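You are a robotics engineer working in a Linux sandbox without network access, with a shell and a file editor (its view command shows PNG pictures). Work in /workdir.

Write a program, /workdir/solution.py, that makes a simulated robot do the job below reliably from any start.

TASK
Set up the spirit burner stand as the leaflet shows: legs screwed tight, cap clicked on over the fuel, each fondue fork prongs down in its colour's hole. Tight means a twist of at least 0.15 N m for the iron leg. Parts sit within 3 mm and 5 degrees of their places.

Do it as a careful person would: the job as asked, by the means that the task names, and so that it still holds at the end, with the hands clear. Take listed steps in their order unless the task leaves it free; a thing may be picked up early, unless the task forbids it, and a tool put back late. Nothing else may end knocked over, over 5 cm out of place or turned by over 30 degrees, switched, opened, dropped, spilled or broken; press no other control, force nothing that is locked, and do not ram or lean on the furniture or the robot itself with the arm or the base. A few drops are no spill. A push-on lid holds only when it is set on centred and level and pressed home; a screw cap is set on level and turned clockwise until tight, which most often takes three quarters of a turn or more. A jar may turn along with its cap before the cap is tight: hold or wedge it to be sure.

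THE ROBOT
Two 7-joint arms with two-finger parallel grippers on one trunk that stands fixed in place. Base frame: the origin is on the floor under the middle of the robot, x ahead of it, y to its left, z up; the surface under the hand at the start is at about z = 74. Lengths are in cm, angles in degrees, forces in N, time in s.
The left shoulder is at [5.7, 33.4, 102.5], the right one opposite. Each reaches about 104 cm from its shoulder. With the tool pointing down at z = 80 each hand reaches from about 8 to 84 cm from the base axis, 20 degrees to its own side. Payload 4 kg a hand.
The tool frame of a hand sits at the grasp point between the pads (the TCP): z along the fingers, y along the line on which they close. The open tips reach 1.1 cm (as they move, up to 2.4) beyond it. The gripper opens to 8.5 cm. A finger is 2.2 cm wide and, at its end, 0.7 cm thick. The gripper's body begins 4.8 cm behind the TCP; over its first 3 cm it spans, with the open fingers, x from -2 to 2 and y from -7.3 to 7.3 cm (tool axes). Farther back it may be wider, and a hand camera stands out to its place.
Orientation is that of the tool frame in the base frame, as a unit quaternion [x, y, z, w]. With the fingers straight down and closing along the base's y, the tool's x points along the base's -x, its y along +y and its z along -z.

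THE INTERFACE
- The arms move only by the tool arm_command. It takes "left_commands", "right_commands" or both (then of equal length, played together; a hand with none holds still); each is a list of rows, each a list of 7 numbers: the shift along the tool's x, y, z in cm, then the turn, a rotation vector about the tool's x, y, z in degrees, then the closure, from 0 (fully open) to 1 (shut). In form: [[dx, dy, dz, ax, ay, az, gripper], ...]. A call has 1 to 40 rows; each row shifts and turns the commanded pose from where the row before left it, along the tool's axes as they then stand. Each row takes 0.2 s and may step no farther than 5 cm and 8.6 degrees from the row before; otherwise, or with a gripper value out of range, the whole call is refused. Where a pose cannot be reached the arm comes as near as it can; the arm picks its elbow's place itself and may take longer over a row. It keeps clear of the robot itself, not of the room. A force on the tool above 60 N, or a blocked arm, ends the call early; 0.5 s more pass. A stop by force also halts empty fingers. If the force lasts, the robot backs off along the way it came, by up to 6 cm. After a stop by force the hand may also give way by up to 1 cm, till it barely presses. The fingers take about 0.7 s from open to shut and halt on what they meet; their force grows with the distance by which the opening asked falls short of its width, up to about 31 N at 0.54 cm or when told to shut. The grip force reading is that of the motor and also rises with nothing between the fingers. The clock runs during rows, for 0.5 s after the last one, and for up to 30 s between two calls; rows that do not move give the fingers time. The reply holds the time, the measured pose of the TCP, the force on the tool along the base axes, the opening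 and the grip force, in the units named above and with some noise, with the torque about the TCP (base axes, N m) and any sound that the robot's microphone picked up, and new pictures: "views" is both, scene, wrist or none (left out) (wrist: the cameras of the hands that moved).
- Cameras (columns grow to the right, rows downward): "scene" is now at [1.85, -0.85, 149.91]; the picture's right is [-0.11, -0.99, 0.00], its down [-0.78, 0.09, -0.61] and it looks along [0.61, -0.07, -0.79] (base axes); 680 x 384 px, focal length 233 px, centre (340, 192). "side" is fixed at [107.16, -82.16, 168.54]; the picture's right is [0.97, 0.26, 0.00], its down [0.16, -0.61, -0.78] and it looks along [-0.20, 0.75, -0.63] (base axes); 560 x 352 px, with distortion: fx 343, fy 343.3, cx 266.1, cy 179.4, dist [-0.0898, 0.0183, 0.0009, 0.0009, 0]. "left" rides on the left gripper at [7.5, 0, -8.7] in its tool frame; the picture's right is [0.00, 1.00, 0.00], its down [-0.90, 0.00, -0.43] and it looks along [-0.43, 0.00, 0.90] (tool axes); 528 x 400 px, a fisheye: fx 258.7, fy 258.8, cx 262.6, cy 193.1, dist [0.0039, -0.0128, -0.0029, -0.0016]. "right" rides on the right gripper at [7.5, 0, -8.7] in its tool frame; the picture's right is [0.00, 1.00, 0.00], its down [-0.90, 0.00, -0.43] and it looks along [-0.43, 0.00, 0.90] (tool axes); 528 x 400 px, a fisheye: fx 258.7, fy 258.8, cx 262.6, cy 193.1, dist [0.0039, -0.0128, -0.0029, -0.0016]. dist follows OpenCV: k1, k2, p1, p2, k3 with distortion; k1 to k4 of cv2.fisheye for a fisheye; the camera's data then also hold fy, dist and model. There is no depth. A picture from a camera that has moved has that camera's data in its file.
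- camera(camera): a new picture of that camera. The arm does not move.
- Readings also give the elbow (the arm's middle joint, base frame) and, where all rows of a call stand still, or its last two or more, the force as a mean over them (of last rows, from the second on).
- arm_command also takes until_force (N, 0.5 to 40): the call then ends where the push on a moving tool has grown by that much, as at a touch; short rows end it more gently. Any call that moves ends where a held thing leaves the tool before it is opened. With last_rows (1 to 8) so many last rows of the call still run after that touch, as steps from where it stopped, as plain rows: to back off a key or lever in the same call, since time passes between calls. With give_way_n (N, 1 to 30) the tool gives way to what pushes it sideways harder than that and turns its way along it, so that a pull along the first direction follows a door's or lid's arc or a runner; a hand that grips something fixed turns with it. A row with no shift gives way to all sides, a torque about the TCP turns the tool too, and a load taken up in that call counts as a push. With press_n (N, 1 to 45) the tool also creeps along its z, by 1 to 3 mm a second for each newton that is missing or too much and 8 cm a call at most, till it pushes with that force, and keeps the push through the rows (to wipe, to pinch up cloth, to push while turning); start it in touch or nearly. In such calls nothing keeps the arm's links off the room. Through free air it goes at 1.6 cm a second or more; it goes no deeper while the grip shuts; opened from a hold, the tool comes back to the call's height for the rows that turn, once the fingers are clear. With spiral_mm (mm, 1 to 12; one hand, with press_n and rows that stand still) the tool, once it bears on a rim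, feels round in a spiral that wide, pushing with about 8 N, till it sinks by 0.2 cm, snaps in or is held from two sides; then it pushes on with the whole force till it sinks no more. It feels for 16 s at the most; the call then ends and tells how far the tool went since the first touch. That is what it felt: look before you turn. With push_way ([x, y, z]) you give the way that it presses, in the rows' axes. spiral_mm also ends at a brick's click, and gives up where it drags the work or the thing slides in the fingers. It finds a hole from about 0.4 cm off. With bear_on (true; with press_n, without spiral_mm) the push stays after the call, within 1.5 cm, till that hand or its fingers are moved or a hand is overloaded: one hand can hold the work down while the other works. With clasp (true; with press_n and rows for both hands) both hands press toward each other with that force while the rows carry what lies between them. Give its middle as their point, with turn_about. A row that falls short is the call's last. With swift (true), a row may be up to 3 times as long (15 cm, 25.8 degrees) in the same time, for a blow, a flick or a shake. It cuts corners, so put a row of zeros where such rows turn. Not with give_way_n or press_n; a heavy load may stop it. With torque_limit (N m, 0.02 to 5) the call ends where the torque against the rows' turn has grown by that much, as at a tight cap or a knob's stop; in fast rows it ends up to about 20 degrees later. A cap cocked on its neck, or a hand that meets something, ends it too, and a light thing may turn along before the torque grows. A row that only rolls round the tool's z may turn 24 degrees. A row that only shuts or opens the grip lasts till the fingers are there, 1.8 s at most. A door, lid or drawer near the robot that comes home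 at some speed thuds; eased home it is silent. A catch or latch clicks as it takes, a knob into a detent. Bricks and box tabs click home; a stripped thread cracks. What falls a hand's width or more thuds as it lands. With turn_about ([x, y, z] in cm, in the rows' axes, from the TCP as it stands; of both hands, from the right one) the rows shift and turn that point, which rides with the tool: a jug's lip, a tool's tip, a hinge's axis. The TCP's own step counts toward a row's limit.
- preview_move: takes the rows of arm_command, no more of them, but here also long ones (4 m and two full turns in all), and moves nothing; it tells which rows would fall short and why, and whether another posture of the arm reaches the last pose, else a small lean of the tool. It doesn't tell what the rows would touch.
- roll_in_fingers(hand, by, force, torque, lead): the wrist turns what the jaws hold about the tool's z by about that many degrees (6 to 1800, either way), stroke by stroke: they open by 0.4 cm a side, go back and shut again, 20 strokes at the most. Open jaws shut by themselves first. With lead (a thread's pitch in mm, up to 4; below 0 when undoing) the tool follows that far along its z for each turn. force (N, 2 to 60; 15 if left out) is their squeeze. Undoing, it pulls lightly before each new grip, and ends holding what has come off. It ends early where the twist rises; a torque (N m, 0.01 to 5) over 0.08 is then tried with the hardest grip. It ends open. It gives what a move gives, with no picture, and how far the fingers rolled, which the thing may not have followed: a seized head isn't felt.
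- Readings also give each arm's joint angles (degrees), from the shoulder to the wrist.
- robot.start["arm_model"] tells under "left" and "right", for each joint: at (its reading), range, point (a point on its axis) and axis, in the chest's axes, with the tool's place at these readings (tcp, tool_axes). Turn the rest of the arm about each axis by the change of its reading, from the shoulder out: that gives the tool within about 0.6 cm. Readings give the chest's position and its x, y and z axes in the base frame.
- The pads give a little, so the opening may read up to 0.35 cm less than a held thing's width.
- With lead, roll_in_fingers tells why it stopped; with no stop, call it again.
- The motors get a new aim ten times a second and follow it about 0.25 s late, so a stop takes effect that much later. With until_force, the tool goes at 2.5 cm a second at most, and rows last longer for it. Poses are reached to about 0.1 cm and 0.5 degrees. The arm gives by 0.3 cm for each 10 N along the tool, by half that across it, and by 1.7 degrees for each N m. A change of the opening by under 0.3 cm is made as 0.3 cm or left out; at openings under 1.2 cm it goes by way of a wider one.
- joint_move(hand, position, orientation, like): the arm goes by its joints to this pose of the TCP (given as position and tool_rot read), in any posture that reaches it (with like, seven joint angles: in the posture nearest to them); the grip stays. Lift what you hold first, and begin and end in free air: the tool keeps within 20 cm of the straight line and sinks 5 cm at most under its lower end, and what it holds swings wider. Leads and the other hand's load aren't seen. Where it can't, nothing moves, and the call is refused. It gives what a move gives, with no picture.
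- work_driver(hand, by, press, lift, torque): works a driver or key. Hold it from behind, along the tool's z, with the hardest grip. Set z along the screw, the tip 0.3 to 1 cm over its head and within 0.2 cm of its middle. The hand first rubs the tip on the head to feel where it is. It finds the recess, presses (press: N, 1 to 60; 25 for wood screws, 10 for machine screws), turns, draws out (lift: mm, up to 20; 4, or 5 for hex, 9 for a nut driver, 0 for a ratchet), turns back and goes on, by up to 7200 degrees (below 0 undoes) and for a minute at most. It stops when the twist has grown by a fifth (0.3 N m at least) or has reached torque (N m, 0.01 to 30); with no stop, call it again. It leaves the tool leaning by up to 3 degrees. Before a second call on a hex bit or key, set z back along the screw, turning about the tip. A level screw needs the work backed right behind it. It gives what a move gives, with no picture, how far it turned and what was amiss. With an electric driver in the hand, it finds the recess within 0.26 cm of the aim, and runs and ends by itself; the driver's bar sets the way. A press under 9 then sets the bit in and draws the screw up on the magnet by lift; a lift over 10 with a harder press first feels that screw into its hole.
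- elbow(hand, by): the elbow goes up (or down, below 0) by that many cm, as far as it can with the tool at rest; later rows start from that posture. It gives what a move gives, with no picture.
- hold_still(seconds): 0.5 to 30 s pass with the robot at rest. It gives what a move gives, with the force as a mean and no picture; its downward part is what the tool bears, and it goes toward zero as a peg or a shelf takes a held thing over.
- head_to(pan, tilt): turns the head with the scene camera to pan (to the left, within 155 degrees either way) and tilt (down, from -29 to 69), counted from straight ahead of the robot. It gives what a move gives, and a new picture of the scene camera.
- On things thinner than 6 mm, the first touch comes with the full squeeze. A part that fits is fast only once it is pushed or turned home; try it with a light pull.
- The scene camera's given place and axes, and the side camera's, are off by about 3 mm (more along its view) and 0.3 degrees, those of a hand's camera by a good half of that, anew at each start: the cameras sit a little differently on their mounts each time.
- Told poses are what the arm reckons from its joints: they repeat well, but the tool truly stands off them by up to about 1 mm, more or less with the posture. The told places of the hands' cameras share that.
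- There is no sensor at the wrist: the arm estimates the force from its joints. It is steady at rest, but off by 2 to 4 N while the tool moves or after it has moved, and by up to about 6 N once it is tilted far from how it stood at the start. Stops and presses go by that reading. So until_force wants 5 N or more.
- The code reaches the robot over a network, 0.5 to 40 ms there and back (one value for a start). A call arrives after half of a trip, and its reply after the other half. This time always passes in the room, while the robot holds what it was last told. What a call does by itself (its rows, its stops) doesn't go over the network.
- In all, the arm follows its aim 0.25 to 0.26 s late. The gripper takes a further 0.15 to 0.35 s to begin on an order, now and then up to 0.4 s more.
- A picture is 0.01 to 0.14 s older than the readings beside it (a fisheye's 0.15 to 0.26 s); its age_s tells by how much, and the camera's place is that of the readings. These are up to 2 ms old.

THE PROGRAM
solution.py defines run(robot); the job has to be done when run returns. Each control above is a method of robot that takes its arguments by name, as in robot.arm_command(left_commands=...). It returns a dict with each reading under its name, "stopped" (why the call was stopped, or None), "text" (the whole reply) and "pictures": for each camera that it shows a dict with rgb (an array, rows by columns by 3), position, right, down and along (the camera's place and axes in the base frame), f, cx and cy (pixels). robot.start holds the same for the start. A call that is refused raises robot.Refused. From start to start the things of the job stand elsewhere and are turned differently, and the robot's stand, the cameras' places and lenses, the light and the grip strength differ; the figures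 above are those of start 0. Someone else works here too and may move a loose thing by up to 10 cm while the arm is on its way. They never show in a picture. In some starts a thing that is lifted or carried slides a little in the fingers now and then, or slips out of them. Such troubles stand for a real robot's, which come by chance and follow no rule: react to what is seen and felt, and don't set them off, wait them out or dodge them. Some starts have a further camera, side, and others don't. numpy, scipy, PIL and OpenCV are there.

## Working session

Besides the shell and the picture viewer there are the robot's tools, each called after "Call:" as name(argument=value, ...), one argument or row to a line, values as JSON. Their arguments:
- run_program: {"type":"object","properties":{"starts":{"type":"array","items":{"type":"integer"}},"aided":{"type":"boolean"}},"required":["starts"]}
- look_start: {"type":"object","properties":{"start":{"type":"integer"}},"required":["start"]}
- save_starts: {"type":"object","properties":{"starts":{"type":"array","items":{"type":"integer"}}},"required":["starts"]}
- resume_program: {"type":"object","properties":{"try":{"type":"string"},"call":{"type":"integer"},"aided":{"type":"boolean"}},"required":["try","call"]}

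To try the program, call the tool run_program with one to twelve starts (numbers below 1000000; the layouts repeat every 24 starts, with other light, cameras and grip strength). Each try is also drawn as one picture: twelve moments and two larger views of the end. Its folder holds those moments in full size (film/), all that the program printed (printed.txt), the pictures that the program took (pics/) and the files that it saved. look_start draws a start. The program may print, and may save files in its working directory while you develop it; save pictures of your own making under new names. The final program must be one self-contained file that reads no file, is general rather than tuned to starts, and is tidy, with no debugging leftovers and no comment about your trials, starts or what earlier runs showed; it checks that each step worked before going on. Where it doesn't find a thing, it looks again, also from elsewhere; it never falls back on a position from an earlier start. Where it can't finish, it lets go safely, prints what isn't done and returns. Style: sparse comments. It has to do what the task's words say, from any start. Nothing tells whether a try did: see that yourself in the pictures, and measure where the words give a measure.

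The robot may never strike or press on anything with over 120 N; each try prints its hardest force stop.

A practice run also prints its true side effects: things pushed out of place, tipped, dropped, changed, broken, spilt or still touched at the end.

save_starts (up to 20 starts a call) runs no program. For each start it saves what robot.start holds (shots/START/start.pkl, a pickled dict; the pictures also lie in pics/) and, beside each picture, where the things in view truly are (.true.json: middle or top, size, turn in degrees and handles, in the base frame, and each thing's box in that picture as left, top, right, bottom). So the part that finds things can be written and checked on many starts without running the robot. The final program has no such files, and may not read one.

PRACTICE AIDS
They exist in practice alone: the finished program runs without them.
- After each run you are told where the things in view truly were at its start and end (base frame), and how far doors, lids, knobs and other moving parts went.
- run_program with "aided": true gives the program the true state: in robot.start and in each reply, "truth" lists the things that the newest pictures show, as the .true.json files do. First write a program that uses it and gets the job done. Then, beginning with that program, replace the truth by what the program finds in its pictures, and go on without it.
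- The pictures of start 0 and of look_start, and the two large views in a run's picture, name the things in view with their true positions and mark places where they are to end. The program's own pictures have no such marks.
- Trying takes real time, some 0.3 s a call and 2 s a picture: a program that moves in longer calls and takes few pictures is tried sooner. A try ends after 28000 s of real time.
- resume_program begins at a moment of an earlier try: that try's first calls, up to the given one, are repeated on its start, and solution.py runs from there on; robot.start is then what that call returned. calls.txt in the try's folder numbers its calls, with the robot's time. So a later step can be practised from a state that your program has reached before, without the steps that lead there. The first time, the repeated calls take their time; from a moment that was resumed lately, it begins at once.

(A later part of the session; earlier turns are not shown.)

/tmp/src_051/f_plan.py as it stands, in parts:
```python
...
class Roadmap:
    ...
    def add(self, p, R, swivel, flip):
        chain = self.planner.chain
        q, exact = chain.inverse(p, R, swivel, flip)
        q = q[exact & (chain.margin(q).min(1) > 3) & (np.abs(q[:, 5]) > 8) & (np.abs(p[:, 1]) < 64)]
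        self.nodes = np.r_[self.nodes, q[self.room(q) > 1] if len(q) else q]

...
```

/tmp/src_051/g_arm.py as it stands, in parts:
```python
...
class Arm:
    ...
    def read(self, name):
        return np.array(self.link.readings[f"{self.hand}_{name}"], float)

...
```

```bash
cd /workdir && cat src/h_sight.py src/j_finder.py
```

```text
BALL = unit(box_edges([-1, -1, -1], [1, 1, 1], 3))
WIDE, NARROW = (20, 12, 7, 4, 2.5), (6, 3.5, 2.5, 2)
ASLANT = vec(0, 0, 0.7, 6, 6, 0)
PLAIN = 0.55


def best_of(fits):
    return max(fits, key=lambda fit: fit.score * min(1, fit.count / 90))


def at_level(thing, pose, eye, height):
    """The pose moved along the line of sight till the thing's pivot is at this height."""
    sight = eye - pose @ thing.pivot
    return pose + sight * (height - eye[2] + sight[2]) / sight[2]


class Sight:
    """Keeps the world's poses in line with the pictures."""

    def __init__(self, world, arms=()):
        self.world, self.arms = world, arms

    def painted(self, view, skip=()):
        """The view's paints, with the arms and the things not skipped blanked out."""
        view = copy.copy(view)
        view.free = view.free.copy()
        for arm in self.arms:
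            if view.tool is None or norm(arm.pose.p - view.tool.p) > 5:
                for *centre, radius in arm.spheres():
                    if (centre - view.pose.p) @ view.pose.z > radius + 3:
                        view.hide(centre + radius * BALL, 1)
        for thing in self.world.known(skip):
            self.blank(view, thing)
        points = lattice(np.arange(28, 92, 1.5), np.arange(-57, 58, 1.5), [TABLE])
        points = points[self.world.room(points[:, None], 0.0, [self.world.leaflet]) > 1]
        pixels = view.project(points)
        near = view.sees(pixels) & (norm(points - view.pose.p) < 1.6 * (view.pose.p[2] - TABLE))
        colours = view.sample(view.rgb, pixels)[near]
        return Painted(view, np.median(colours if len(colours) > 20 else view.rgb[view.free > 0], 0))

    def blank(self, view, thing):
        world = self.world
        for solid in {world.board: [Board.block], world.leaflet: [Leaflet.sheet, Leaflet.foot], world.rest: []}.get(thing, thing.solids):
            points = thing.pose @ solid.skin()
            points = points[unit(points - view.pose.p) @ view.pose.z > 0.25]
            if len(points) > 2:
                view.hide(points, 0)

    def matches(self, thing, painted, low, high, count, least):
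        view, found = painted.view, [match for look in thing.looks for match in painted.search(look, low, high, count)]
        poses = [level for score, pose in sorted(found, key=lambda match: -match[0]) if score > least
                 for level in self.levels(thing, thing.turned_right(pose, view), view.pose.p)]
        twins = [other for other in self.world.known([thing]) if type(other) is type(thing) is Leg]
        return [pose for pose in poses if not any(leg.is_at(pose) for leg in twins)]

    def levels(self, thing, pose, eye):
        """A pose found as if on the table, raised along the line of sight where it may lie on something."""
        for base in (self.world.board, self.world.rest):
            if base.pose is not None and isinstance(thing, Part):
                plate = base.solids[0]
                raised = at_level(thing, pose, eye, (pose @ thing.pivot)[2] + 2 * plate.half[2])
                overlap = [(plate.half - np.abs((base.pose @ plate.frame).inverse() @ level @ thing.skin))[:, :2].min(1).max()
                           for level in (pose, raised)]
                if max(overlap) > 0:
                    return [raised] if min(overlap) > 2 else [pose, raised]
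        return [pose]

    def find_table(self, view):
        """Bounds the table top by the stretch in which most is wood, along x and along y."""
        world, painted = self.world, self.painted(view)
        xs, ys = (np.arange(world.low[i], world.high[i]) for i in (0, 1))
        wood = view.sample(painted.map("wood"), view.project(lattice(xs, ys, [TABLE]))).reshape(len(ys), len(xs))
        for i, places, share in ((0, xs, wood[np.abs(ys) < 45].mean(0)), (1, ys, wood[:, np.abs(xs - 60) < 30].mean(1))):
            total = np.cumsum(share - 0.3)
            last = np.argmax(total - np.minimum.accumulate(total))
            world.low[i], world.high[i] = places[np.argmin(total[:last + 1])], places[last]

    def leaflet_in(self, view):
        """How plainly the leaflet shows, by its paints and its edges together, and where."""
        world, leaflet = self.world, self.world.leaflet
        painted = self.painted(view, world.things)

        def rated(start):
            fit = self.fit(leaflet, [view], start, leaflet.slack, WIDE[1:])
            paints = max(painted.agreement(look.patches, fit.pose.p[None], fit.pose.R[None])[0] for look in leaflet.looks)
            return fit.score * paints, flat(at_height(fit.pose.p, TABLE), fit.pose.yaw)

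        found = [rated(leaflet.pose)] if leaflet.pose else []
        if not found or found[0][0] < PLAIN:
            found += [rated(pose) for look in leaflet.looks for _, pose in painted.search(look, world.low, world.high + 5 * X[:2], 6)]
        return max(found, key=lambda pair: pair[0])

    def survey(self, view, wanted=None, least=0.55):
        """Looks for the loose things in a wide view; those that are not where they were become unsure."""
        world = self.world
        order = [world.board, world.pot, world.ring, world.rest, *world.forks, world.cup, world.cap, world.tin, *world.legs]
        loose = [thing for thing in order if thing.home is None and thing in (wanted or order)]
        painted = self.painted(view, loose)
        for thing in sorted(loose, key=lambda thing: not thing.sure):
            if thing.pose is not None and painted.near(thing.look_for(thing.pose), thing.pose) > 0.42:
                self.blank(painted.view, thing)
                continue
            high = np.minimum(world.high - 2, [100, 90])
            poses = [pose for pose in self.matches(thing, painted, world.low + 2, high, 4, least)
                     if not any(thing.alike(pose, other) for other in thing.refuted)]
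            if thing.sure:
                thing.sure, thing.hints = False, poses[:2]
            elif poses:
                world.put(thing, poses[0])
                self.blank(painted.view, thing)

    def fit(self, thing, views, pose, slack, reaches, frame=None, skip=()):
        return Fit(views, thing.outline, pose, slack, reaches, frame or Pose(pose @ thing.pivot),
                   lambda points, eye: self.world.in_sight(points, eye, [thing, *skip]),
                   0.7 if isinstance(thing, Fork) and not slack[2] else 0.2)

    def refined(self, thing, view, pose, slack, reaches):
        fit = self.fit(thing, [view], pose, slack, reaches)
        known = thing.sure and thing.is_at(fit.pose)
        pose = thing.turned_right(fit.pose, view) if isinstance(thing, Ring) and not known else fit.pose
        fit = self.fit(thing, [view], pose, slack, NARROW)
        fit.score *= self.world.on_table(fit.pose @ thing.pivot[None], 2)
        return fit

    def gap(self, part, pose):
        return self.world.room((pose @ part.skin)[None], 0.0, [part])[0]

    def askew(self, part, view, pose):
        """Poses in which a part may lie aslant on something beside this one."""
        if self.gap(part, pose) > 1.5:
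            return []
        point = pose @ part.pivot
        ray = (view.pose.p - point) / (view.pose.p - point)[2]
        return [pose.about(point, turn(heading(way), tilt)) + ray * rise
                for way, tilt in ((0, 0), *((way, 14) for way in range(0, 360, 60))) for rise in (-1, 0, 1)]

    def tumbled(self, leg, view, reach):
        """Poses in which a leg may lean on something, going by the brass and iron that show."""
        painted = self.painted(view, [leg, *(part for part in self.world.parts if isinstance(part, (Round, Ring)))])
        look, middle, eye, found = Leg.looks[0], leg.centre[:2], view.pose.p, []
        for _, spot in painted.search(Leg.glint, middle - reach, middle + reach):
            ray = unit(spot.p - eye)
            level = unit(np.cross(ray, UP + 0.01))
            sides = np.array([turn(ray, degrees) @ level for degrees in range(0, 360, 6)])
            for slope, height in itertools.product(heading(np.arange(-60, 61, 12)), TABLE + np.arange(1.5, 9)):
                axes = slope[0] * np.cross(ray, sides) + slope[1] * ray
                R = np.stack([np.cross(sides, axes), sides, axes], -1)
                feet = eye + ray * (height - eye[2]) / ray[2] - Leg.collar * axes
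                score = painted.agreement(look.keys + look.patches, feet, R)
                found.append((score.max(), Pose(feet[np.argmax(score)], R[np.argmax(score)])))
        return [pose for score, pose in sorted(found, key=lambda match: -match[0])[:20] if score > 0.4]

    def lying_on(self, part, view, best, guess, reach):
        """The fit of a part that rests aslant on something, if that is plainly better than the best level one."""
        places = [best.pose] if best.score > 0.5 else [guess] if part.is_at(guess) else [guess, part.pose]
        starts = [start for place in places for start in self.askew(part, view, place)]
        starts += self.tumbled(part, view, reach) if isinstance(part, Leg) else []
        fits = [self.refined(part, view, pose, part.slack + ASLANT, WIDE[1:]) for pose in starts]
        fits = [fit for fit in fits if fit.score > 0.65 and fit.matched > 1.2 * best.matched
                and (fit.pose @ part.skin)[:, 2].min() > TABLE - 0.4]
        return max(fits, key=lambda fit: fit.matched, default=best)

    def flattened(self, part, view, best):
        """The level fit in place of a slanting one, unless it is plainly worse."""
        pose, eye = part.levelled(part.nearest(best.pose)), view.pose.p
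        if between(pose.z, best.pose.z) < 0.5:
            return best
        best = self.refined(part, view, part.nearest(best.pose), part.slack, NARROW)
        pose = at_level(part, pose, eye, (part.look_for(pose).stance @ part.pivot)[2])
        level = best_of([self.refined(part, view, start, part.slack, WIDE[1:]) for start in self.levels(part, pose, eye)])
        return level if level.matched > 0.86 * best.matched else best

    def traced(self, part, painted, poses, slack):
        """The best fit of a round part within 2.4 cm of any of the poses, sought by its edges."""
        view, steps, found = painted.view, np.arange(-2.4, 2.5, 0.3), []
        shifts = lattice(steps, steps, [0])
        for pose in poses:
            edges = moved(part.outline(pose.inverse() @ view.pose.p)[::3], pose)
            merits = (view.contrast(edges, shifts) - 0.4).sum(1)
            found.append((merits.max(), pose + shifts[np.argmax(merits)]))
        starts = [pose for _, pose in sorted(found, key=lambda match: -match[0])[:16]]
        starts += [pose.about(pose @ part.middle, turn(UP, 180)) for pose in starts if abs(pose.z[2]) < 0.1]
        fits = [self.refined(part, view, pose, slack, WIDE[2:]) for pose in starts]
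        return max(fits, key=lambda fit: (part.fills(fit.pose, painted), fit.merit))

    def overturned(self, part, view, reach):
        """The best fit of a round part in any level stance or, if that is poor, leaning on something."""
        painted, tiles = self.painted(view, [part]), np.arange(2.5 - reach, reach, 5)
        poses = [flat(spot, yaw) @ (look.stance + -look.pivot * [1, 1, 0])
                 for look in part.looks for spot in part.centre * [1, 1, 0] + lattice(tiles, tiles, [0])
                 for yaw in (range(0, 360, 15) if abs(look.stance.z[2]) < 0.7 else [0])]
        best = self.traced(part, painted, [level for pose in poses for level in self.levels(part, pose, view.pose.p)], part.slack)
        if best.score < 0.8 and part.upset:
            other = self.traced(part, painted, part.propped(best.pose @ part.middle), part.slack + ASLANT)
            best = other if other.merit > best.merit + 15 else best
        return best

    def leaning(self, fork, view):
        """The best fit of a fork that leans on the rim of its hole."""
        rim = Pose(self.world.board.pose @ Board.holes[fork.colour])
        upright = Pose(rim.p - 5 * UP, align(fork.pose.z, UP) @ fork.pose.R)
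        starts = [upright.about(rim.p, turn(np.cross(UP, way), 4)) + 0.25 * way for way in heading(np.arange(0, 360, 45))]
        return best_of([self.fit(fork, [view], start, [0.08, 0.08, 0.05, 3, 3, 8], WIDE[1:], rim) for start in starts])

    def nearby(self, thing, view, reach):
        """The best fit at the known place or, failing that, within reach of it."""
        slack = thing.slack + ASLANT / 2 * (between(thing.pose.z, thing.levelled(thing.pose).z) > 2)
        best = self.refined(thing, view, thing.pose, slack, NARROW if thing.sure else WIDE)
        starts = [thing.pose]
        if best.score < (0.7 if thing.sure else 0.9) and reach and not thing.upset:
            middle = (thing.pose @ thing.pivot)[:2]
            starts = self.matches(thing, self.painted(view, [thing]), middle - reach, middle + reach, 1, 0.3)[:4] or starts
            best = best_of([best, *(self.refined(thing, view, pose, thing.slack, WIDE) for pose in starts)])
        if (best.score < 0.7 or thing.upset) and reach and isinstance(thing, Round):
            other = self.overturned(thing, view, 5 if thing.sure and best.score > 0.7 else reach)
            best = other if other.merit > best.merit + 15 * thing.sure else best
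        if best.score < 0.8 and reach and isinstance(thing, Leg) and best.pose.z[2] < 0.7:
            best = best_of([best, self.refined(thing, view, thing.spun(best.pose), thing.slack, WIDE[1:])])
        if best.score < 0.5 and not thing.sure:
            best = best_of([best, *(self.refined(thing, view, thing.pose + shift, thing.slack, WIDE[1:])
                                    for shift in 1.2 * heading(np.arange(0, 360, 60)))])
        if isinstance(thing, Pot):
            # The gleam along its handle passes for an edge.
            turned = [self.refined(thing, view, best.pose @ flat([0, 0, 0], yaw), slack, NARROW) for yaw in (4, -4, 8, -8, 12, -12)]
            best = max([best, *turned], key=lambda fit: fit.merit + 6 * (fit is best))
        if not reach or not isinstance(thing, Part):
            return best
        if best.score < 0.7 or isinstance(thing, Leg) and self.gap(thing, best.pose) < -0.5:
            best = self.lying_on(thing, view, best, starts[0], reach)
        best = self.flattened(thing, view, best)
        if isinstance(thing, Fork) and (best.pose @ thing.pivot)[2] < TABLE + 1:
            # It shows larger if it lies on a rest that has been overlooked.
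            raised = self.refined(thing, view, at_level(thing, best.pose, view.pose.p, TABLE + 2.1), thing.slack, WIDE[1:])
            best = raised if raised.score > best.score + 0.06 else best
        return best

    def locate(self, thing, view, reach=13):
        """Finds a thing near its known place in a hand's view; tells whether it did."""
        fit = self.leaning(thing, view) if isinstance(thing, Fork) and thing.stands else self.nearby(thing, view, reach)
        fitted = [leg for leg in self.world.legs if leg.home and leg is not thing and isinstance(thing, Leg)]
        if thing.upset and reach and (fit.score < 0.6 or not thing.fills(fit.pose, self.painted(view, [thing]))):
            return False
        if fit.score < 0.5 or fit.count < 45 or any(leg.is_at(fit.pose) for leg in fitted):
            return False
        self.world.put(thing, thing.nearest(fit.pose))
        thing.sure = True
        return True


class Finder:
    """Moves the head and the hands so as to see things."""

    def __init__(self, link, world, arms, sight, chooser):
        self.link, self.world, self.arms, self.sight, self.chooser = link, world, arms, sight, chooser

    def head_view(self, pan=0, tilt=52):
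        for arm in self.arms:
            arm.park()
        self.link.call("head_to", pan=pan, tilt=tilt)
        return View(self.link.call("camera", camera="scene")["pictures"]["scene"])

    def view_from(self, arm, joints):
        arm.other.park()
        if arm.opening < 8.45:
            arm.grip(8.5)
        arm.travel(joints)
        return arm.look()

    def inspect(self, thing, looks=2, reach=13):
        """Looks at the thing's place from close by; tells whether it is there."""
        used = []
        for _ in range(looks):
            arm, joints = self.chooser.viewpoint(thing, used)
            if arm is None:
                break
            view = self.view_from(arm, joints)
            used.append(view.pose.p)
            if self.sight.locate(thing, view, reach):
                return True
        return False

    def wide_views(self):
        """Views of the table, first by the head and then by the hands."""
        for pan, tilt in ((0, 52), (25, 48), (-25, 48)):
            yield self.head_view(pan, tilt)
        for x, y in ((50, 42), (78, 38), (78, 0), (52, 0), (50, -42), (78, -38)):
            tools = [aimed_at(vec(x, y, TABLE), 42, yaw, tilt) for yaw in range(0, 360, 30) for tilt in (-25, -5, 15)]
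            arm, joints = self.chooser.best_posture(tools, [between(tool.R @ MOUNT.z, -UP) / 15 for tool in tools])
            if arm is not None:
                yield self.view_from(arm, joints)

    def confirm(self, thing):
        """Checks the thing's supposed places one after the other."""
        guesses = ([thing.pose] if thing.pose is not None else []) + thing.hints
        thing.hints = []
        for guess in guesses:
            self.world.put(thing, guess)
            if self.inspect(thing):
                return True
            thing.refuted.append(guess)
        thing.pose = None
        return False

    def seek(self, thing):
        """Looks all over the table for a thing; tells whether it is found."""
        for least in (0.55, 0.4):
            thing.refuted = []
            for view in self.wide_views():
                self.sight.survey(view, [thing], least)
                if self.confirm(thing):
                    return True
        return False

    def find(self, thing):
        if not (thing.sure or self.confirm(thing) or self.seek(thing)):
            raise Failed(f"the {thing.name} is nowhere to be seen")

    def find_leaflet(self):
        """Looks with the hands too unless the head sees it plainly; takes the sighting that the views bear out best."""
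        leaflet, views, found = self.world.leaflet, [], []
        for view in self.wide_views():
            views.append(view)
            found.append(self.sight.leaflet_in(view))
            if found[-1][0] > PLAIN and view.tool is None:
                break
        scores = [score * self.sight.fit(leaflet, views, pose, leaflet.slack, NARROW).score for score, pose in found]
        leaflet.pose = found[np.argmax(scores)][1]

    def refresh(self):
        """Looks over the table, closely at whatever is not where it was, and everywhere for what is missing."""
        view = self.head_view()
        score, pose = self.sight.leaflet_in(view)
        if score > PLAIN:
            self.world.leaflet.pose = pose
        self.sight.survey(view)
        unsure = [thing for thing in self.world.known([self.world.leaflet, self.world.rest]) if not thing.sure]
        for thing in sorted(unsure, key=lambda thing: thing.centre[1]):
            self.confirm(thing)
        for thing in [self.world.board, *self.world.parts]:
            if thing.pose is None:
                self.seek(thing)
```

```bash
cd /workdir && cat src/i_choice.py src/k_handler.py; cat t84.py | head -40; cat t20.py
```

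```text
HOVER, LIFT = 8.0, 4.0
HANDY = vec(54, 0, TABLE)


def distinct(poses):
    """The different poses, and which of them each given one is."""
    keys = np.round([np.r_[pose.p * 5, pose.R.ravel() * 20] + 0.317 for pose in poses])
    _, first, which = np.unique(keys, axis=0, return_index=True, return_inverse=True)
    return [poses[i] for i in first], which.ravel()


def aimed_at(point, distance, yaw, tilt):
    """The tool pose whose camera sees the point from that far."""
    R = tool_axes(yaw, tilt)
    return Pose(point - R @ (MOUNT @ (distance * unit([0, -0.1, 1]))), R)


class Transfer:
    """An arm, its hold and grip on the part, the goal, the postures above both ends and a way between them."""
    drop, way = 0.0, ()

    def __init__(self, cost, arm, hold, grip, goal, above_part, above_goal):
        self.cost, self.arm, self.hold, self.grip, self.goal = cost, arm, hold, grip, goal
        self.above_part, self.above_goal = above_part, above_goal


class Goal:
    """Poses for a part, the height from which it is lowered there, and whether the hand twirls it."""

    def __init__(self, poses, rise=LIFT, twirl=False, costs=0.0):
        self.poses, self.rise, self.twirl, self.costs = poses, rise, twirl, np.reshape(costs, (-1, 1))


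class Chooser:
    """Chooses arms, grips, viewpoints and free spots."""

    def __init__(self, world, arms):
        self.world, self.arms = world, arms

    def rate(self, arm, poses, grips, run, hands, skip, near):
        tools, which = distinct([pose @ grip for pose in poses for grip in grips])
        others = arm.other.spheres(arm.other.planner.parked)
        cost, joints = arm.planner.postures([run(tool) for tool in tools], hands, others, near, skip)
        return cost[which].reshape(len(poses), -1), joints[which].reshape(len(poses), -1, 7)

    def skipped(self, part):
        if part is self.world.board:
            return [Board.plate, Board.seat]
        return [part, self.world.rest] if isinstance(part, Fork) else [part]

    def grip_costs(self, part, hold):
        """Grips like those that have failed cost more."""
        return hold.costs + [sum(norm(grip.twist_to(bad)) < 25 for bad in part.spoilt) ** 2 / 2 for grip in hold.grips]

    def picks(self, arm, part, poses, hold):
        """The cost of taking the part from each pose by each grip, and the posture above it."""
        jaws = hand_spheres(hold.gape)
        cost, joints = self.rate(arm, poses, hold.grips, lambda tool: [tool.back(HOVER), tool.back(3), tool, tool + LIFT * UP],
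                                 [(jaws, 0.8), *[(jaws, 0.2)] * 3], self.skipped(part), arm.joints)
        return cost + self.grip_costs(part, hold), joints

    def puts(self, arm, part, goal, hold, grips, near):
        """The cost of setting the part down in each pose by each grip, and the posture above it."""
        jaws = low = hand_spheres(min(hold.width + part.play, hold.gape))
        if goal.twirl:
            low = np.concatenate([np.c_[jaws[:, :3] @ turn(UP, a), jaws[:, 3]] for a in range(0, 360, 30)])
        cost, joints = self.rate(arm, goal.poses, grips, lambda tool: [tool + goal.rise * UP, tool, tool.back(HOVER - 2)],
                                 [(jaws, 0.6), (low, 0.15), (jaws, 0.3)], [part], near)
        return cost + goal.costs, joints

    def transfer(self, part, goal, fine):
        """The best way to take the part to the goal, or None."""
        plans = []
        for arm, hold in itertools.product(self.arms, part.holds(part.pose, fine)):
            (first,), (starts,) = self.picks(arm, part, [part.pose], hold)
            first = first + 0.7 * (not arm.other.is_parked)
            good = [i for i in np.argsort(first)[:max(24, 1500 // len(goal.poses))] if np.isfinite(first[i])]
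            if not good:
                continue
            second, ends = self.puts(arm, part, goal, hold, [hold.grips[i] for i in good], starts[good[0]])
            total = first[good] + second + joint_distance(starts[good], ends) / 120 + 2 * (starts[good, 5] * ends[..., 5] < 0)
            plans += [Transfer(total[i, j], arm, hold, hold.grips[good[j]], goal.poses[i], starts[good[j]], ends[i, j])
                      for i, j in np.argwhere(np.isfinite(total))]
        for _ in range(4):
            if not plans:
                break
            plan = min(plans, key=lambda plan: plan.cost)
            arm = plan.arm
            lifted = arm.planner.like(part.pose @ plan.grip + LIFT * UP, plan.above_part)
            plan.way = Roadmap(arm.planner, lifted, plan.above_goal, plan.hold.width, Load(part, plan.grip.inverse(), plan.hold),
                               arm.other.spheres(arm.other.planner.parked)).route(arm.rng)
            if plan.way:
                return plan
            plans = [other for other in plans if other.arm is not arm or 50 < joint_distance(other.above_part, plan.above_part)
                     + joint_distance(other.above_goal, plan.above_goal)]
        return None

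    def onward(self, part, poses, goal):
        """The cost of going on from each pose to the goal; with no goal, that of a fine hold alone."""
        level = [lying(pose.p, bearing(pose.z)) if pose.z[2] < 0.7 else pose for pose in poses]
        (hold,), totals = part.holds(level[0], True), []
        for arm in self.arms:
            ends = self.puts(arm, part, goal, hold, hold.grips, arm.planner.parked)[0].min(0) if goal else 0
            totals.append((self.picks(arm, part, level, hold)[0] + ends).min(1))
        return np.min(totals, 0)

    def spots(self, part, stances, keep_out=None):
        """Sets of free poses on the table, the handiest first."""
        world = self.world
        spots = lattice(np.arange(34, 78, 3.0), np.arange(-45, 46, 3.0), [TABLE])
        spots = spots[world.room(spots[:, None] + UP, 0.0, [part]) >= 4]
        rank = norm((spots - HANDY) * [1.5, 1, 1]) + 0.5 * norm(spots - part.centre)
        rank += sum(30 * (norm(spots - place) < 10) for place in world.cluttered)
        while len(spots) and np.isfinite(rank.min()):
            spot = spots[np.argmin(rank)]
            rank[np.argmin(rank)] = np.inf
            poses = stances(spot)
            points = np.array([pose @ part.skin for pose in poses])
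            free = world.room(points, 0.0, [part]) > 2.5
            free &= world.on_table(points, 4)
            if world.rest.pose is not None:
                # Its place is known only roughly.
                free &= Rest.solids[0].distance(world.rest.pose, points).min(-1) > 5
            if keep_out is not None:
                free &= keep_out(points) > 2.5
            if free.any():
                rank[norm(spots - spot) < 5] = np.inf
                yield [pose for pose, good in zip(poses, free) if good]

    def staging(self, part, stances, fine, goal=None, keep_out=None):
        """The best way to take the part to a free spot from which the goal is in reach, or None."""
        if not any(np.isfinite(self.picks(arm, part, [part.pose], hold)[0]).any()
                   for arm in self.arms for hold in part.holds(part.pose, fine)):
            return None
        found = []
        for poses in itertools.islice(self.spots(part, stances, keep_out), 30):
            costs = self.onward(part, poses, goal)
            good = np.flatnonzero(np.isfinite(costs))
            plan = self.transfer(part, Goal([poses[i] for i in good], costs=costs[good]), fine) if len(good) else None
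            found += [plan] if plan else []
            if len(found) == 3:
                break
        return min(found, key=lambda plan: plan.cost, default=None)

    def way_down(self, arm):
        """A way to lay the held part on a free spot, as low as the fingers allow, or None."""
        part, hold, grip = arm.load.part, arm.load.hold, arm.load.in_tool.inverse()
        spots = list(itertools.islice(self.spots(part, lambda spot: part.laid(spot) + part.stood(spot)), 15))
        for drop, poses in itertools.product((0, 0.6, 1.2), spots):
            costs, ends = self.puts(arm, part, Goal([pose + drop * UP for pose in poses]), hold, [grip], arm.joints)
            if np.isfinite(costs.min()):
                plan = Transfer(costs.min(), arm, hold, grip, poses[np.argmin(costs)], None, ends[np.argmin(costs), 0])
                plan.drop = drop
                return plan
        return None

    def stretch(self, board_pose):
        """How far an arm must stretch to turn a leg on the farthest stud."""
        wrists = board_pose @ Board.studs + 45 * UP
        return np.min([norm(wrists - arm.planner.chain.points[1]) for arm in self.arms], 0).max()

    def board_sweep(self, shift):
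        """A measure of how near sets of points are to the board's way."""
        poses = [self.world.board.pose + part * shift for part in np.linspace(0, 1, 9)]
        return lambda points: np.min([Board.plate.distance(pose, points * [1, 1, 0] + (TABLE + 1) * UP).min(-1)
                                      for pose in poses], 0)

    def board_shift(self):
        """The handiest shift that brings all studs within reach, and the parts in its way."""
        world, options = self.world, []
        loose = [thing for thing in world.known([world.board]) if thing.home is None]
        for length, way in itertools.product(range(2, 25), range(100, 261, 10)):
            shift = length * heading(way)
            edge = (world.board.pose + shift) @ world.board.skin
            if self.stretch(world.board.pose + shift) < 71 and (edge[:, :2] > world.low + 1).all():
                gap = self.board_sweep(shift)
                hit = [thing for thing in loose if gap(thing.pose @ thing.skin) < 1.2]
                if all(isinstance(thing, Part) for thing in hit):
                    options.append((length + 8 * len(hit), shift, hit))
        if not options:
            raise Failed("there is no room to bring the board nearer")
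        return min(options, key=lambda option: option[0])[1:]

    def drag(self, shift):
        """The best way to take the board by its seat and slide it."""
        board, options = self.world.board, []
        (hold,) = board.holds(board.pose, False)
        jaws = hand_spheres(hold.gape)
        for arm in self.arms:
            (costs,), (joints,) = self.rate(
                arm, [board.pose], hold.grips, lambda tool: [tool.back(HOVER), tool, tool + shift, tool.back(HOVER) + shift],
                [(jaws, 0.5)] * 4, self.skipped(board), arm.joints)
            costs = costs + self.grip_costs(board, hold)
            best = np.argmin(costs)
            options.append(Transfer(costs[best], arm, hold, hold.grips[best], board.pose + shift, joints[best], None))
        plan = min(options, key=lambda option: option.cost)
        if not np.isfinite(plan.cost):
            raise Failed("no hand reaches the board")
        return plan

    def viewpoint(self, thing, used):
        """An arm and a posture for a close look at the thing, away from the eyes used before."""
        point = thing.pose @ thing.pivot
        tools = [aimed_at(point, 19 + 0.6 * thing.radius, yaw, tilt) for yaw in range(0, 360, 30) for tilt in (-25, -5, 15, 35)]
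        eyes = np.array([tool @ MOUNT.p for tool in tools])
        skin = thing.pose @ thing.skin[::max(1, len(thing.skin) // 30)] + 0.3 * UP
        costs = np.array([abs(between(eye - point, UP) - thing.slant) / 20
                          + 5 * (1 - self.world.in_sight(skin, eye, [thing]).mean())
                          + sum(4 * np.exp(-norm(eye - other) / 8) for other in used) for eye in eyes])
        return self.best_posture(tools, costs)

    def best_posture(self, tools, costs):
        options = []
        for arm in self.arms:
            (cost,), (joints,) = self.rate(arm, [HERE], tools, lambda tool: [tool], [(hand_spheres(8.5), 2.5)], (), arm.joints)
            cost = cost + costs + 0.7 * (not arm.other.is_parked)
            options.append((cost.min(), arm, joints[np.argmin(cost)]))
        cost, arm, joints = min(options, key=lambda option: option[0])
        return (arm, joints) if np.isfinite(cost) else (None, None)


class Handler:
    """Picks parts up, carries them and sets them down."""

    def __init__(self, world, sight, chooser):
        self.world, self.sight, self.chooser = world, sight, chooser

    def reach_for(self, part, plan):
        """Brings the open fingers around the part, looking on the way."""
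        arm = plan.arm
        arm.other.park()
        arm.grip(plan.hold.gape)
        arm.travel(plan.above_part)
        planned, jaws = part.pose @ plan.grip, hand_spheres(plan.hold.gape)
        for distance in (3.5, 0.0, None):
            if not self.sight.locate(part, arm.look(), 0 if distance is None else 13) and distance is not None:
                part.sure = False
                raise Failed(f"the {part.name} is not where it was")
            tool = part.pose @ plan.grip
            room = arm.planner.hand_room(tool.p[None], tool.R[None], jaws, self.chooser.skipped(part))[0][0]
            if norm(tool.p - planned.p) > 0.4 + 0.4 * (distance or 0) or norm(tool.twist_to(planned)) > 8 or room < 0:
                raise Failed(f"the {part.name} has moved")
            planned = tool
            if distance is not None and arm.line(tool.back(distance), 0.8, until_force=9):
                part.sure = False
                raise Failed(f"the fingers met something at the {part.name}")
        arm.settle(planned)

    def grasp(self, part, plan):
        arm = plan.arm
        part.spoilt.append(plan.grip)
        self.reach_for(part, plan)
        arm.grip(0)
        if abs(arm.opening - plan.hold.width) > 0.4 or arm.opening < 0.25:
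            part.sure = False
            raise Failed(f"the fingers missed the {part.name}")
        part.spoilt.pop()

    def take(self, part, plan):
        self.grasp(part, plan)
        part.upset &= bool(part.pose.z[2] < 0.7)
        plan.arm.load = Load(part, plan.grip.inverse(), plan.hold)

    def pick(self, part, plan):
        arm = plan.arm
        self.take(part, plan)
        arm.line(arm.pose + LIFT * UP, 1.0)
        view = arm.look()
        self.check_load(arm, view)
        if isinstance(part, Ring):
            # Its holes show best now, with the lit table behind them.
            turned = self.sight.fit(part, [view], part.pose, [0.03, 0.03, 0, 0, 0, 3], NARROW)
            arm.load.in_tool = arm.pose.inverse() @ turned.pose
        if isinstance(part, Fork) and part.is_reversed(part.pose, view):
            arm.load.in_tool = part.spun(arm.load.in_tool)
            raise Failed(f"the {part.name} is held the wrong way round")

    def check_load(self, arm, view):
        """Measures how the part lies in the fingers, where it slides mostly downward, a fork lengthwise."""
        load = arm.load
        part, before, across = load.part, view.tool @ load.in_tool, view.tool.R[:, 1]
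        level = unit(np.cross(across, -UP))
        axes = before.R if isinstance(part, Fork) else np.c_[level, across, np.cross(level, across)]
        pads = Pose(view.tool.back(0.8 - finger_tip(arm.opening)).p, axes)
        before = part.trued(before, view, pads)
        fit = self.sight.fit(part, [view], before, part.steady, NARROW, pads)
        for drop in (0, 0.8, 1.6, 3.2, -0.8, -1.6) if fit.score < 0.85 else ():
            slid = self.sight.fit(part, [view], before + drop * pads.z, part.sliding, WIDE, pads)
            fit = slid if slid.score > fit.score + 0.12 else fit
            if fit.score > 0.7:
                break
        seen = part.trued(fit.pose if fit.score > 0.4 else before, view, pads)
        load.in_tool = view.tool.inverse() @ seen
        part.pose = arm.pose @ load.in_tool

    def bring_to(self, arm, pose):
        """Moves the held part straight to this pose, stopping at a touch."""
        return arm.line(pose @ arm.load.in_tool.inverse(), 1.0, until_force=9)

    def lower(self, arm, pose, entry):
        """Lowers the held part till it bears on something; returns how far above the pose that is."""
        tool, above = pose @ arm.load.in_tool.inverse(), (entry + 0.3) * UP
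        if not (self.bring_to(arm, pose + above) or arm.settle(tool + above)):
            arm.line(tool + -0.6 * UP, 0.14, until_force=6)
        return arm.load.part.pose.p[2] - pose.p[2]

    def feel(self, arm):
        """Feels round for the seat; tells whether the part sank in or is held from two sides."""
        down = arm.pose.R.T @ -UP
        reply = arm.rows(np.zeros((8, 6)), press_n=7, spiral_mm=3, push_way=down.tolist())
        return "held from two sides" in reply["text"]

    def let_go(self, arm):
        load = arm.load
        arm.release(min(load.hold.width + load.part.play, load.hold.gape))
        arm.line(arm.pose.back(HOVER - 2), 1.5)

    def set_down(self, plan):
        arm, part = plan.arm, plan.arm.load.part
        arm.travel(plan.above_goal, plan.way)
        self.check_load(arm, arm.look())
        if self.lower(arm, plan.goal + plan.drop * UP, 0.3) > 0.8:
            self.world.cluttered.append(part.centre)
            raise Failed(f"the {part.name} met something on the way down")
        self.let_go(arm)
        part.pose = plan.goal
        part.sure = self.sight.locate(part, arm.look())

    def move(self, part, plan):
        """Takes the part to a place on the table."""
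        self.pick(part, plan)
        self.set_down(plan)

    def put_aside(self, arm):
        """Lays the held part on a free spot or, failing that, on whatever is under it."""
        part = arm.load.part
        arm.line(arm.pose + 5 * UP, 1.0, until_force=12)
        self.check_load(arm, arm.look())
        plan = self.chooser.way_down(arm)
        try:
            if plan:
                self.set_down(plan)
        finally:
            if arm.load:
                arm.line(Pose(at_height(arm.pose.p, TABLE), arm.pose.R), 0.4, until_force=6)
                self.let_go(arm)
                part.dropped()

    def drag(self, plan):
        arm, board = plan.arm, self.world.board
        shift = plan.goal.p - board.pose.p
        self.grasp(board, plan)
        start = arm.pose
        arm.line(start + shift, 0.5, until_force=25)
        self.world.put(board, board.pose + (arm.pose.p - start.p) * [1, 1, 0])
        arm.grip(plan.hold.gape)
        arm.line(arm.pose.back(HOVER), 1.5)
        board.sure = False
        self.sight.locate(board, arm.look())
from lib import *
D="""156 57.7 1.7 172 47.5 8.7 47.7 5.5 47.1 1.7 46.6 -2.4
157 62.5 -1.0 87 69.4 8.7 65.7 9.8 61.8 10.1 57.6 10.6
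158 52.3 2.0 -82 48.4 -9.7 51.4 -9.5 55.6 -9.0 59.5 -8.4
159 45.8 2.6 -60 45.7 -10.2 49.1 -8.2 52.6 -6.2 56.2 -4.3
160 53.1 0.6 97 58.3 12.4 54.4 11.9 50.4 11.5 46.3 11.0
161 64.3 -9.4 89 70.7 0.6 67.0 1.0 63.2 1.1 58.5 0.8
162 53.8 -2.5 128 51.6 9.0 49.5 7.2 45.8 5.1 42.2 3.3
163 61.5 -3.3 38 73.8 -1.9 71.3 1.2 68.8 4.4 66.4 7.4
164 53.6 -7.3 -42 58.3 -18.9 60.1 -16.7 63.4 -13.3 66.2 -10.2
165 54.5 -5.3 173 44.9 2.2 44.4 -1.8 44.2 -5.9 42.8 -9.3
166 59.9 3.9 89 66.7 14.8 62.7 14.9 58.5 15.4 54.6 15.3
167 61.5 0.0 -93 55.6 -10.2 59.1 -10.0 62.8 -11.5 66.8 -10.2"""
for l in D.split('\n'):
    v=np.array(l.split(),float);R=records=None
    from vw import records
    B=Pose(*records(f'051_start{int(v[0])}')[-1]['world']['board'])
    b=flat([v[1],v[2],74],B.yaw)@Pose([-3.75,0,0])
    log=open(f'runs/051_start{int(v[0])}/log.txt').read()
    print(int(v[0]),[round(float(norm((b@h)[:2]-p)),2) for h,p in zip(Board.holes.values(),v[4:].reshape(4,2))],re.findall(r'DONE \w+ fork.*lean (\S+)',log))
print()
for l in D.split('\n'):
    v=np.array(l.split(),float);R=records(f'051_start{int(v[0])}')
    B=Pose(*R[-1]['world']['board']);b=flat([v[1],v[2],74],B.yaw)@Pose([-3.75,0,0]);out=[]
    for (c,h),p in zip(Board.holes.items(),v[4:].reshape(4,2)):
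        r=[r for r in R if r['name']==c+' fork' and r['kind']=='fit'][-1];f=Pose(*r['pose']);t=Pose(*r['tool'])
        d=np.r_[p-(b@h)[:2],0]
        out.append(f"{d@f.R[:,0]:5.2f},{d@f.R[:,1]:5.2f} t{np.sign(t.z@f.R[:,0]):+.0f}")
    print(int(v[0]),' | '.join(out))
from vw import *
for d in sorted(glob.glob(f'runs/{sys.argv[1]}_*')):
    R=records(d[5:]+'/../'+d[5:]) if False else None
    f=open(d+'/views.pkl','rb');last={}
    while True:
        try: r=pickle.load(f)
        except EOFError: break
        for t in r['truth'] or []: last[t['name']]=t
    print(d[5:],[(n.split()[0],t['tilt']) for n,t in last.items() if 'dipping' in n or 'caq' in n or 'ring' in n])
print(last['red dipping fork'])
```

```bash
cd /workdir && cp -r src /tmp/src_052pre && cat ed.py && cat vw.py | head -60 && grep -n "\.shift\|\.spread\|\.edges\|\.found" src/*.py; awk 'length>130{print FILENAME": "FNR": "length}' src/*.py | wc -l; awk 'length>120{print FILENAME": "FNR": "length}' src/*.py | wc -l; python - <<'E'
import ast,re,collections
s=''.join(open(f).read() for f in sorted(__import__('glob').glob('src/*.py')))
t=ast.parse(s)
defs=set()
for n in ast.walk(t):
    if isinstance(n,(ast.FunctionDef,ast.ClassDef)): defs.add(n.name)
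    if isinstance(n,ast.Name) and isinstance(n.ctx,ast.Store): defs.add(n.id)
    if isinstance(n,ast.Attribute) and isinstance(n.ctx,ast.Store): defs.add(n.attr)
    if isinstance(n,ast.arg): defs.add(n.arg)
loads=collections.Counter()
for n in ast.walk(t):
    if isinstance(n,ast.Name) and isinstance(n.ctx,ast.Load): loads[n.id]+=1
    if isinstance(n,ast.Attribute) and isinstance(n.ctx,ast.Load): loads[n.attr]+=1
print(sorted(d for d in defs if not loads[d]))
for f in ast.walk(t):
    if isinstance(f,ast.FunctionDef):
        st={n.id for n in ast.walk(f) if isinstance(n,ast.Name) and isinstance(n.ctx,ast.Store)}|{a.arg for a in f.args.args}
        ld={n.id for n in ast.walk(f) if isinstance(n,ast.Name) and isinstance(n.ctx,ast.Load)}
        u=st-ld-{'_','self'}
        if u: print(f.name,f.lineno,u)
for p in "wood ground cork pine copper gel grey steel card iron hole brass orange cream".split(): print(p,s.count('"%s"'%p),end='; ')
E
```

```text
def sub(p,a,b,n=1):
    p='/workdir/src/'+p;s=open(p).read();assert s.count(a)>=1,(p,a);assert n!=1 or s.count(a)==1,(p,a,s.count(a));open(p,'w').write(s.replace(a,b))
def span(p,a,b,new):
    p='/workdir/src/'+p;s=open(p).read();assert s.count(a)==1,(p,a,s.count(a));i=s.index(a);j=s.index(b,i) if b else len(s);open(p,'w').write(s[:i]+new+s[j:])
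from lib import *
def records(run):
    f=open(sorted(glob.glob(f'/workdir/runs/{run}*'))[0]+'/views.pkl','rb');img=None;out=[]
    while True:
        try: r=pickle.load(f)
        except EOFError: return out
        if r['png'] is not None: img=r['png']
        r['png']=img;out.append(r)
def view_of(r,mask=True):
    v=View.__new__(View);v.rgb=cv2.imdecode(r['png'],1).astype(np.float32);v.pose=Pose(*r['cam']);v.tool=Pose(*r['tool']);v.focal,v.centre,v.lens=r['lens'];v.free=cv2.imdecode(r['free'],0);return v
def world_of(r):
    w=World()
    for t in w.things:
        if t.name in r['world']: t.pose=Pose(*r['world'][t.name]);t.sure=True
    return w,[t for t in w.things if t.name==r['name']][0]
def draw(v,pose,edges,found,label,px=480,full=False,gain=1.3):
    E=pose@edges[:,:3];found=np.zeros(len(E),bool) if found is None or len(found)!=len(E) else found
    P=v.project(E) if len(E) else np.array([[264,200.]]);c=(P.min(0)+P.max(0))/2;r=int(np.ptp(P,axis=0).max()/2*1.15+14)
    if full or r>170: c,r=(264,264),264
    S=max(1,round(px/2/r));im=show(v,[],S,gain)
    cs,_=cv2.findContours(cv2.resize(v.free,None,fx=S,fy=S,interpolation=cv2.INTER_NEAREST),cv2.RETR_LIST,cv2.CHAIN_APPROX_NONE);cv2.drawContours(im,cs,-1,(255,120,0),1)
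    for u,k in zip(P,found): x,y=np.round((u+.5)*S-1).astype(int);cv2.rectangle(im,(x,y),(x+1,y+1),(0,255,0) if k else (0,0,255),-1)
    im=np.pad(im,((300*S,)*2,(300*S,)*2,(0,0)));x,y=((np.array(c)-r+300)*S).astype(int);im=cv2.resize(im[y:y+2*r*S,x:x+2*r*S],(px,px),interpolation=cv2.INTER_AREA)
    cv2.putText(im,label,(4,16),0,.5,(0,255,255),1);return im
if __name__=='__main__':
    R=records(sys.argv[1]);ims=[]
    for a in sys.argv[2:]:
        full=a.endswith('f');n,_,name=a.rstrip('f').partition(':')
        rs=[r for r in R if r['n']==int(n) and name in r['name']]
        r=rs[-1] if name else rs[0]
        ims.append(draw(view_of(r),Pose(*r['pose']),r['edges'],r['found'],f"{r['n']} {r['name']} {r['score']:.2f}",480 if len(sys.argv)>5 else 640,full))
    mont(ims,'v/a.png',min(4,len(ims)))
src/c_view.py:180:        self.pose, self.shift, self.spread = pose, x[:6], spread[:6]
src/c_view.py:183:            J, miss, weight, self.edges = (np.concatenate(part) for part in zip(*rows))
src/c_view.py:194:            self.found = (np.abs(miss - J @ step) < 1.0) & (weight > 0.15)
src/c_view.py:195:            self.pose, self.score = nudged(pose, x, frame), self.found.mean()
src/c_view.py:196:            self.shift, self.spread = x[:6], np.sqrt(np.diag(np.linalg.inv(H)))[:6]
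9
44
['_', '__add__', '__matmul__', 'on_level']
turned_right 697 {'view'}
grasps 740 {'fine'}
trued 787 {'view', 'pads'}
stood 1094 {'spot'}
wood 4; ground 11; cork 3; pine 3; copper 3; gel 2; grey 3; steel 3; card 3; iron 6; hole 2; brass 4; orange 4; cream 2; 
```

```bash
cd /workdir && awk 'length>120{print FILENAME":"FNR": "$0}' src/*.py | sed 's/^src\///'
```

```text
c_wpaint.py:93:         return self.match(look.keys + look.patches, pose + -point, point + lattice(steps, steps, [-8, -4, 0, 4, 8])).max()
d_solid.py:98:                 lines.append(segment(side * r + z * UP, side * next_r + next_z * UP, side * dz - dr * UP, tone, spacing)[1:-1])
e_parts.py:108:         return [(pinch(pose.p + (0.7 * np.sign(tilt) - tilt / 90) * heading(yaw), yaw, tilt, self.width, pose.p[2] + 2.1), abs(tilt) / 30)
e_parts.py:119:     looks = [Look([], [rim(lattice([0], across, [0]), lean @ UP), rim(lattice([0], across, [30.5]) @ lean.T, lean @ -UP),
e_parts.py:122:              Look([], [rim(lattice([-19.3], across, [0]), X), rim(lattice(deep, [21], [0]), -Y), rim(lattice(deep, [-21], [0]), Y),
e_parts.py:123:                        rim(lattice(deep, [21], [0]), -Y, 14), rim(lattice(deep, [-21], [0]), Y, 14), patch("card", [-19, 0, 0], -X),
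e_parts.py:124:                        *(patch("ground", lattice(np.linspace(-18, 6, 7), [side], [0])) for side in (-24, 24))], turn=8, step=2.0)]
e_parts.py:127:         return np.r_[self.sheet.outline(eye, (BRIGHT, BLUISH), 1.5), unhidden(self.foot.outline(eye, (DARK, BLUISH), 1), eye, [self.sheet])]
e_parts.py:192:         turns = [turn(UP, yaw) @ turn(Y, tilt) for tilt in (20, 35, 50, 65, 115, 130, 145, 160) for yaw in range(0, 360, 20)]
e_parts.py:203:         return [lying(spot + self.width / 2 * UP, yaw) @ flat([0, 0, 0], roll) for yaw in range(0, 360, 30) for roll in rolls]
e_parts.py:258:     upright = Look([patch("grey", around(2.3, 2.2, 16)), patch("hole", around(0.25, 2.2, 3)), patch("ground", around(4.4, 1.4, 16))])
e_parts.py:293:         for hole, side, off, tilt in itertools.product((90, 210, 330), (1, -1), (60, 45, 75, 30), (0, 12, -12, 24, -24)):
e_parts.py:312:         handle = np.concatenate([segment(root + 0.98 * out, end + 1.19 * out, out, ORANGE, 0.3) for out in (aside, -aside)])
e_parts.py:385:                             patch("ground", np.r_[lattice([0], [-1.5, 1.5], [14, 17.5, 21]), lattice([0], [0], [23.2])])],
e_parts.py:406:         return max((pose, self.spun(pose)), key=lambda trial: trial.z @ self.pose.z if known else self.shaft(trial, view))
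f_plan.py:127:         ramps = self.at_ends + vec(-0.3, -0.3, -0.3, 99) + vec(0.12, 0.05, 0.3, 0) * norm(p[:, None] - self.ends)[..., None]
g_arm.py:25:     segment(np.multiply(a, mirror), np.multiply(b, mirror), np.multiply(out, mirror), DARK, norm(np.subtract(a, b)) / 5.5)
g_arm.py:28:                       ((0.86, -5.48, -0.26), (0.78, -5.54, -1.92), -Y), ((1.27, -7.28, -4.52), (1.23, -7.09, -6.33), -Y),
g_arm.py:30:                       ((-1.08, -6.04, -5.06), (-1.1, -5.87, -6.39), Y), ((1.36, -1.31, -5.07), (1.36, -0.79, -5.07), UP),
g_arm.py:119:             way = Roadmap(self.planner, self.joints, goal, self.opening, self.load, self.other.spheres()).route(self.rng, planned)
h_sight.py:45:         for solid in {world.board: [Board.block], world.leaflet: [Leaflet.sheet, Leaflet.foot], world.rest: []}.get(thing, thing.solids):
h_sight.py:64:                 overlap = [(plate.half - np.abs((base.pose @ plate.frame).inverse() @ level @ thing.skin))[:, :2].min(1).max()
h_sight.py:75:         for i, places, share in ((0, xs, wood[np.abs(ys) < 45].mean(0)), (1, ys, wood[:, np.abs(xs - 60) < 30].mean(1))):
h_sight.py:87:             paints = max(painted.agreement(look.patches, fit.pose.p[None], fit.pose.R[None])[0] for look in leaflet.looks)
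h_sight.py:92:             found += [rated(pose) for look in leaflet.looks for _, pose in painted.search(look, world.low, world.high + 5 * X[:2], 6)]
h_sight.py:98:         order = [world.board, world.pot, world.ring, world.rest, *world.forks, world.cup, world.cap, world.tin, *world.legs]
h_sight.py:172:         level = best_of([self.refined(part, view, start, part.slack, WIDE[1:]) for start in self.levels(part, pose, eye)])
h_sight.py:194:         best = self.traced(part, painted, [level for pose in poses for level in self.levels(part, pose, view.pose.p)], part.slack)
h_sight.py:204:         starts = [upright.about(rim.p, turn(np.cross(UP, way), 4)) + 0.25 * way for way in heading(np.arange(0, 360, 45))]
h_sight.py:214:             starts = self.matches(thing, self.painted(view, [thing]), middle - reach, middle + reach, 1, 0.3)[:4] or starts
h_sight.py:226:             turned = [self.refined(thing, view, best.pose @ flat([0, 0, 0], yaw), slack, NARROW) for yaw in (4, -4, 8, -8, 12, -12)]
h_sight.py:235:             raised = self.refined(thing, view, at_level(thing, best.pose, view.pose.p, TABLE + 2.1), thing.slack, WIDE[1:])
i_choice.py:60:         cost, joints = self.rate(arm, poses, hold.grips, lambda tool: [tool.back(HOVER), tool.back(3), tool, tool + LIFT * UP],
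i_choice.py:69:         cost, joints = self.rate(arm, goal.poses, grips, lambda tool: [tool + goal.rise * UP, tool, tool.back(HOVER - 2)],
i_choice.py:83:             total = first[good] + second + joint_distance(starts[good], ends) / 120 + 2 * (starts[good, 5] * ends[..., 5] < 0)
i_choice.py:92:             plan.way = Roadmap(arm.planner, lifted, plan.above_goal, plan.hold.width, Load(part, plan.grip.inverse(), plan.hold),
i_choice.py:96:             plans = [other for other in plans if other.arm is not arm or 50 < joint_distance(other.above_part, plan.above_part)
i_choice.py:193:                 arm, [board.pose], hold.grips, lambda tool: [tool.back(HOVER), tool, tool + shift, tool.back(HOVER) + shift],
i_choice.py:206:         tools = [aimed_at(point, 19 + 0.6 * thing.radius, yaw, tilt) for yaw in range(0, 360, 30) for tilt in (-25, -5, 15, 35)]
i_choice.py:217:             (cost,), (joints,) = self.rate(arm, [HERE], tools, lambda tool: [tool], [(hand_spheres(8.5), 2.5)], (), arm.joints)
l_job.py:21:         hidden = [isinstance(self.part, Fork) and abs(wrap(pose.yaw - self.anchor.pose.yaw - 90, 180)) < 20 for pose in poses]
l_job.py:43:                       *(Step(leg, board, flat(stud), 5.5, 0.8, 0.66, self.screw) for leg, stud in zip(world.legs, Board.studs)),
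l_job.py:46:                       *(Step(fork, board, flat(Board.holes[fork.colour] - 5 * UP), 8, 5, 2.0, self.prop) for fork in world.forks)]
l_job.py:207:                 fit = self.sight.fit(anchor, views, world.board.pose @ anchor.home, [0.06, 0.06, 0, 0, 0, 0], (2.5, 2), skip=[part])
```

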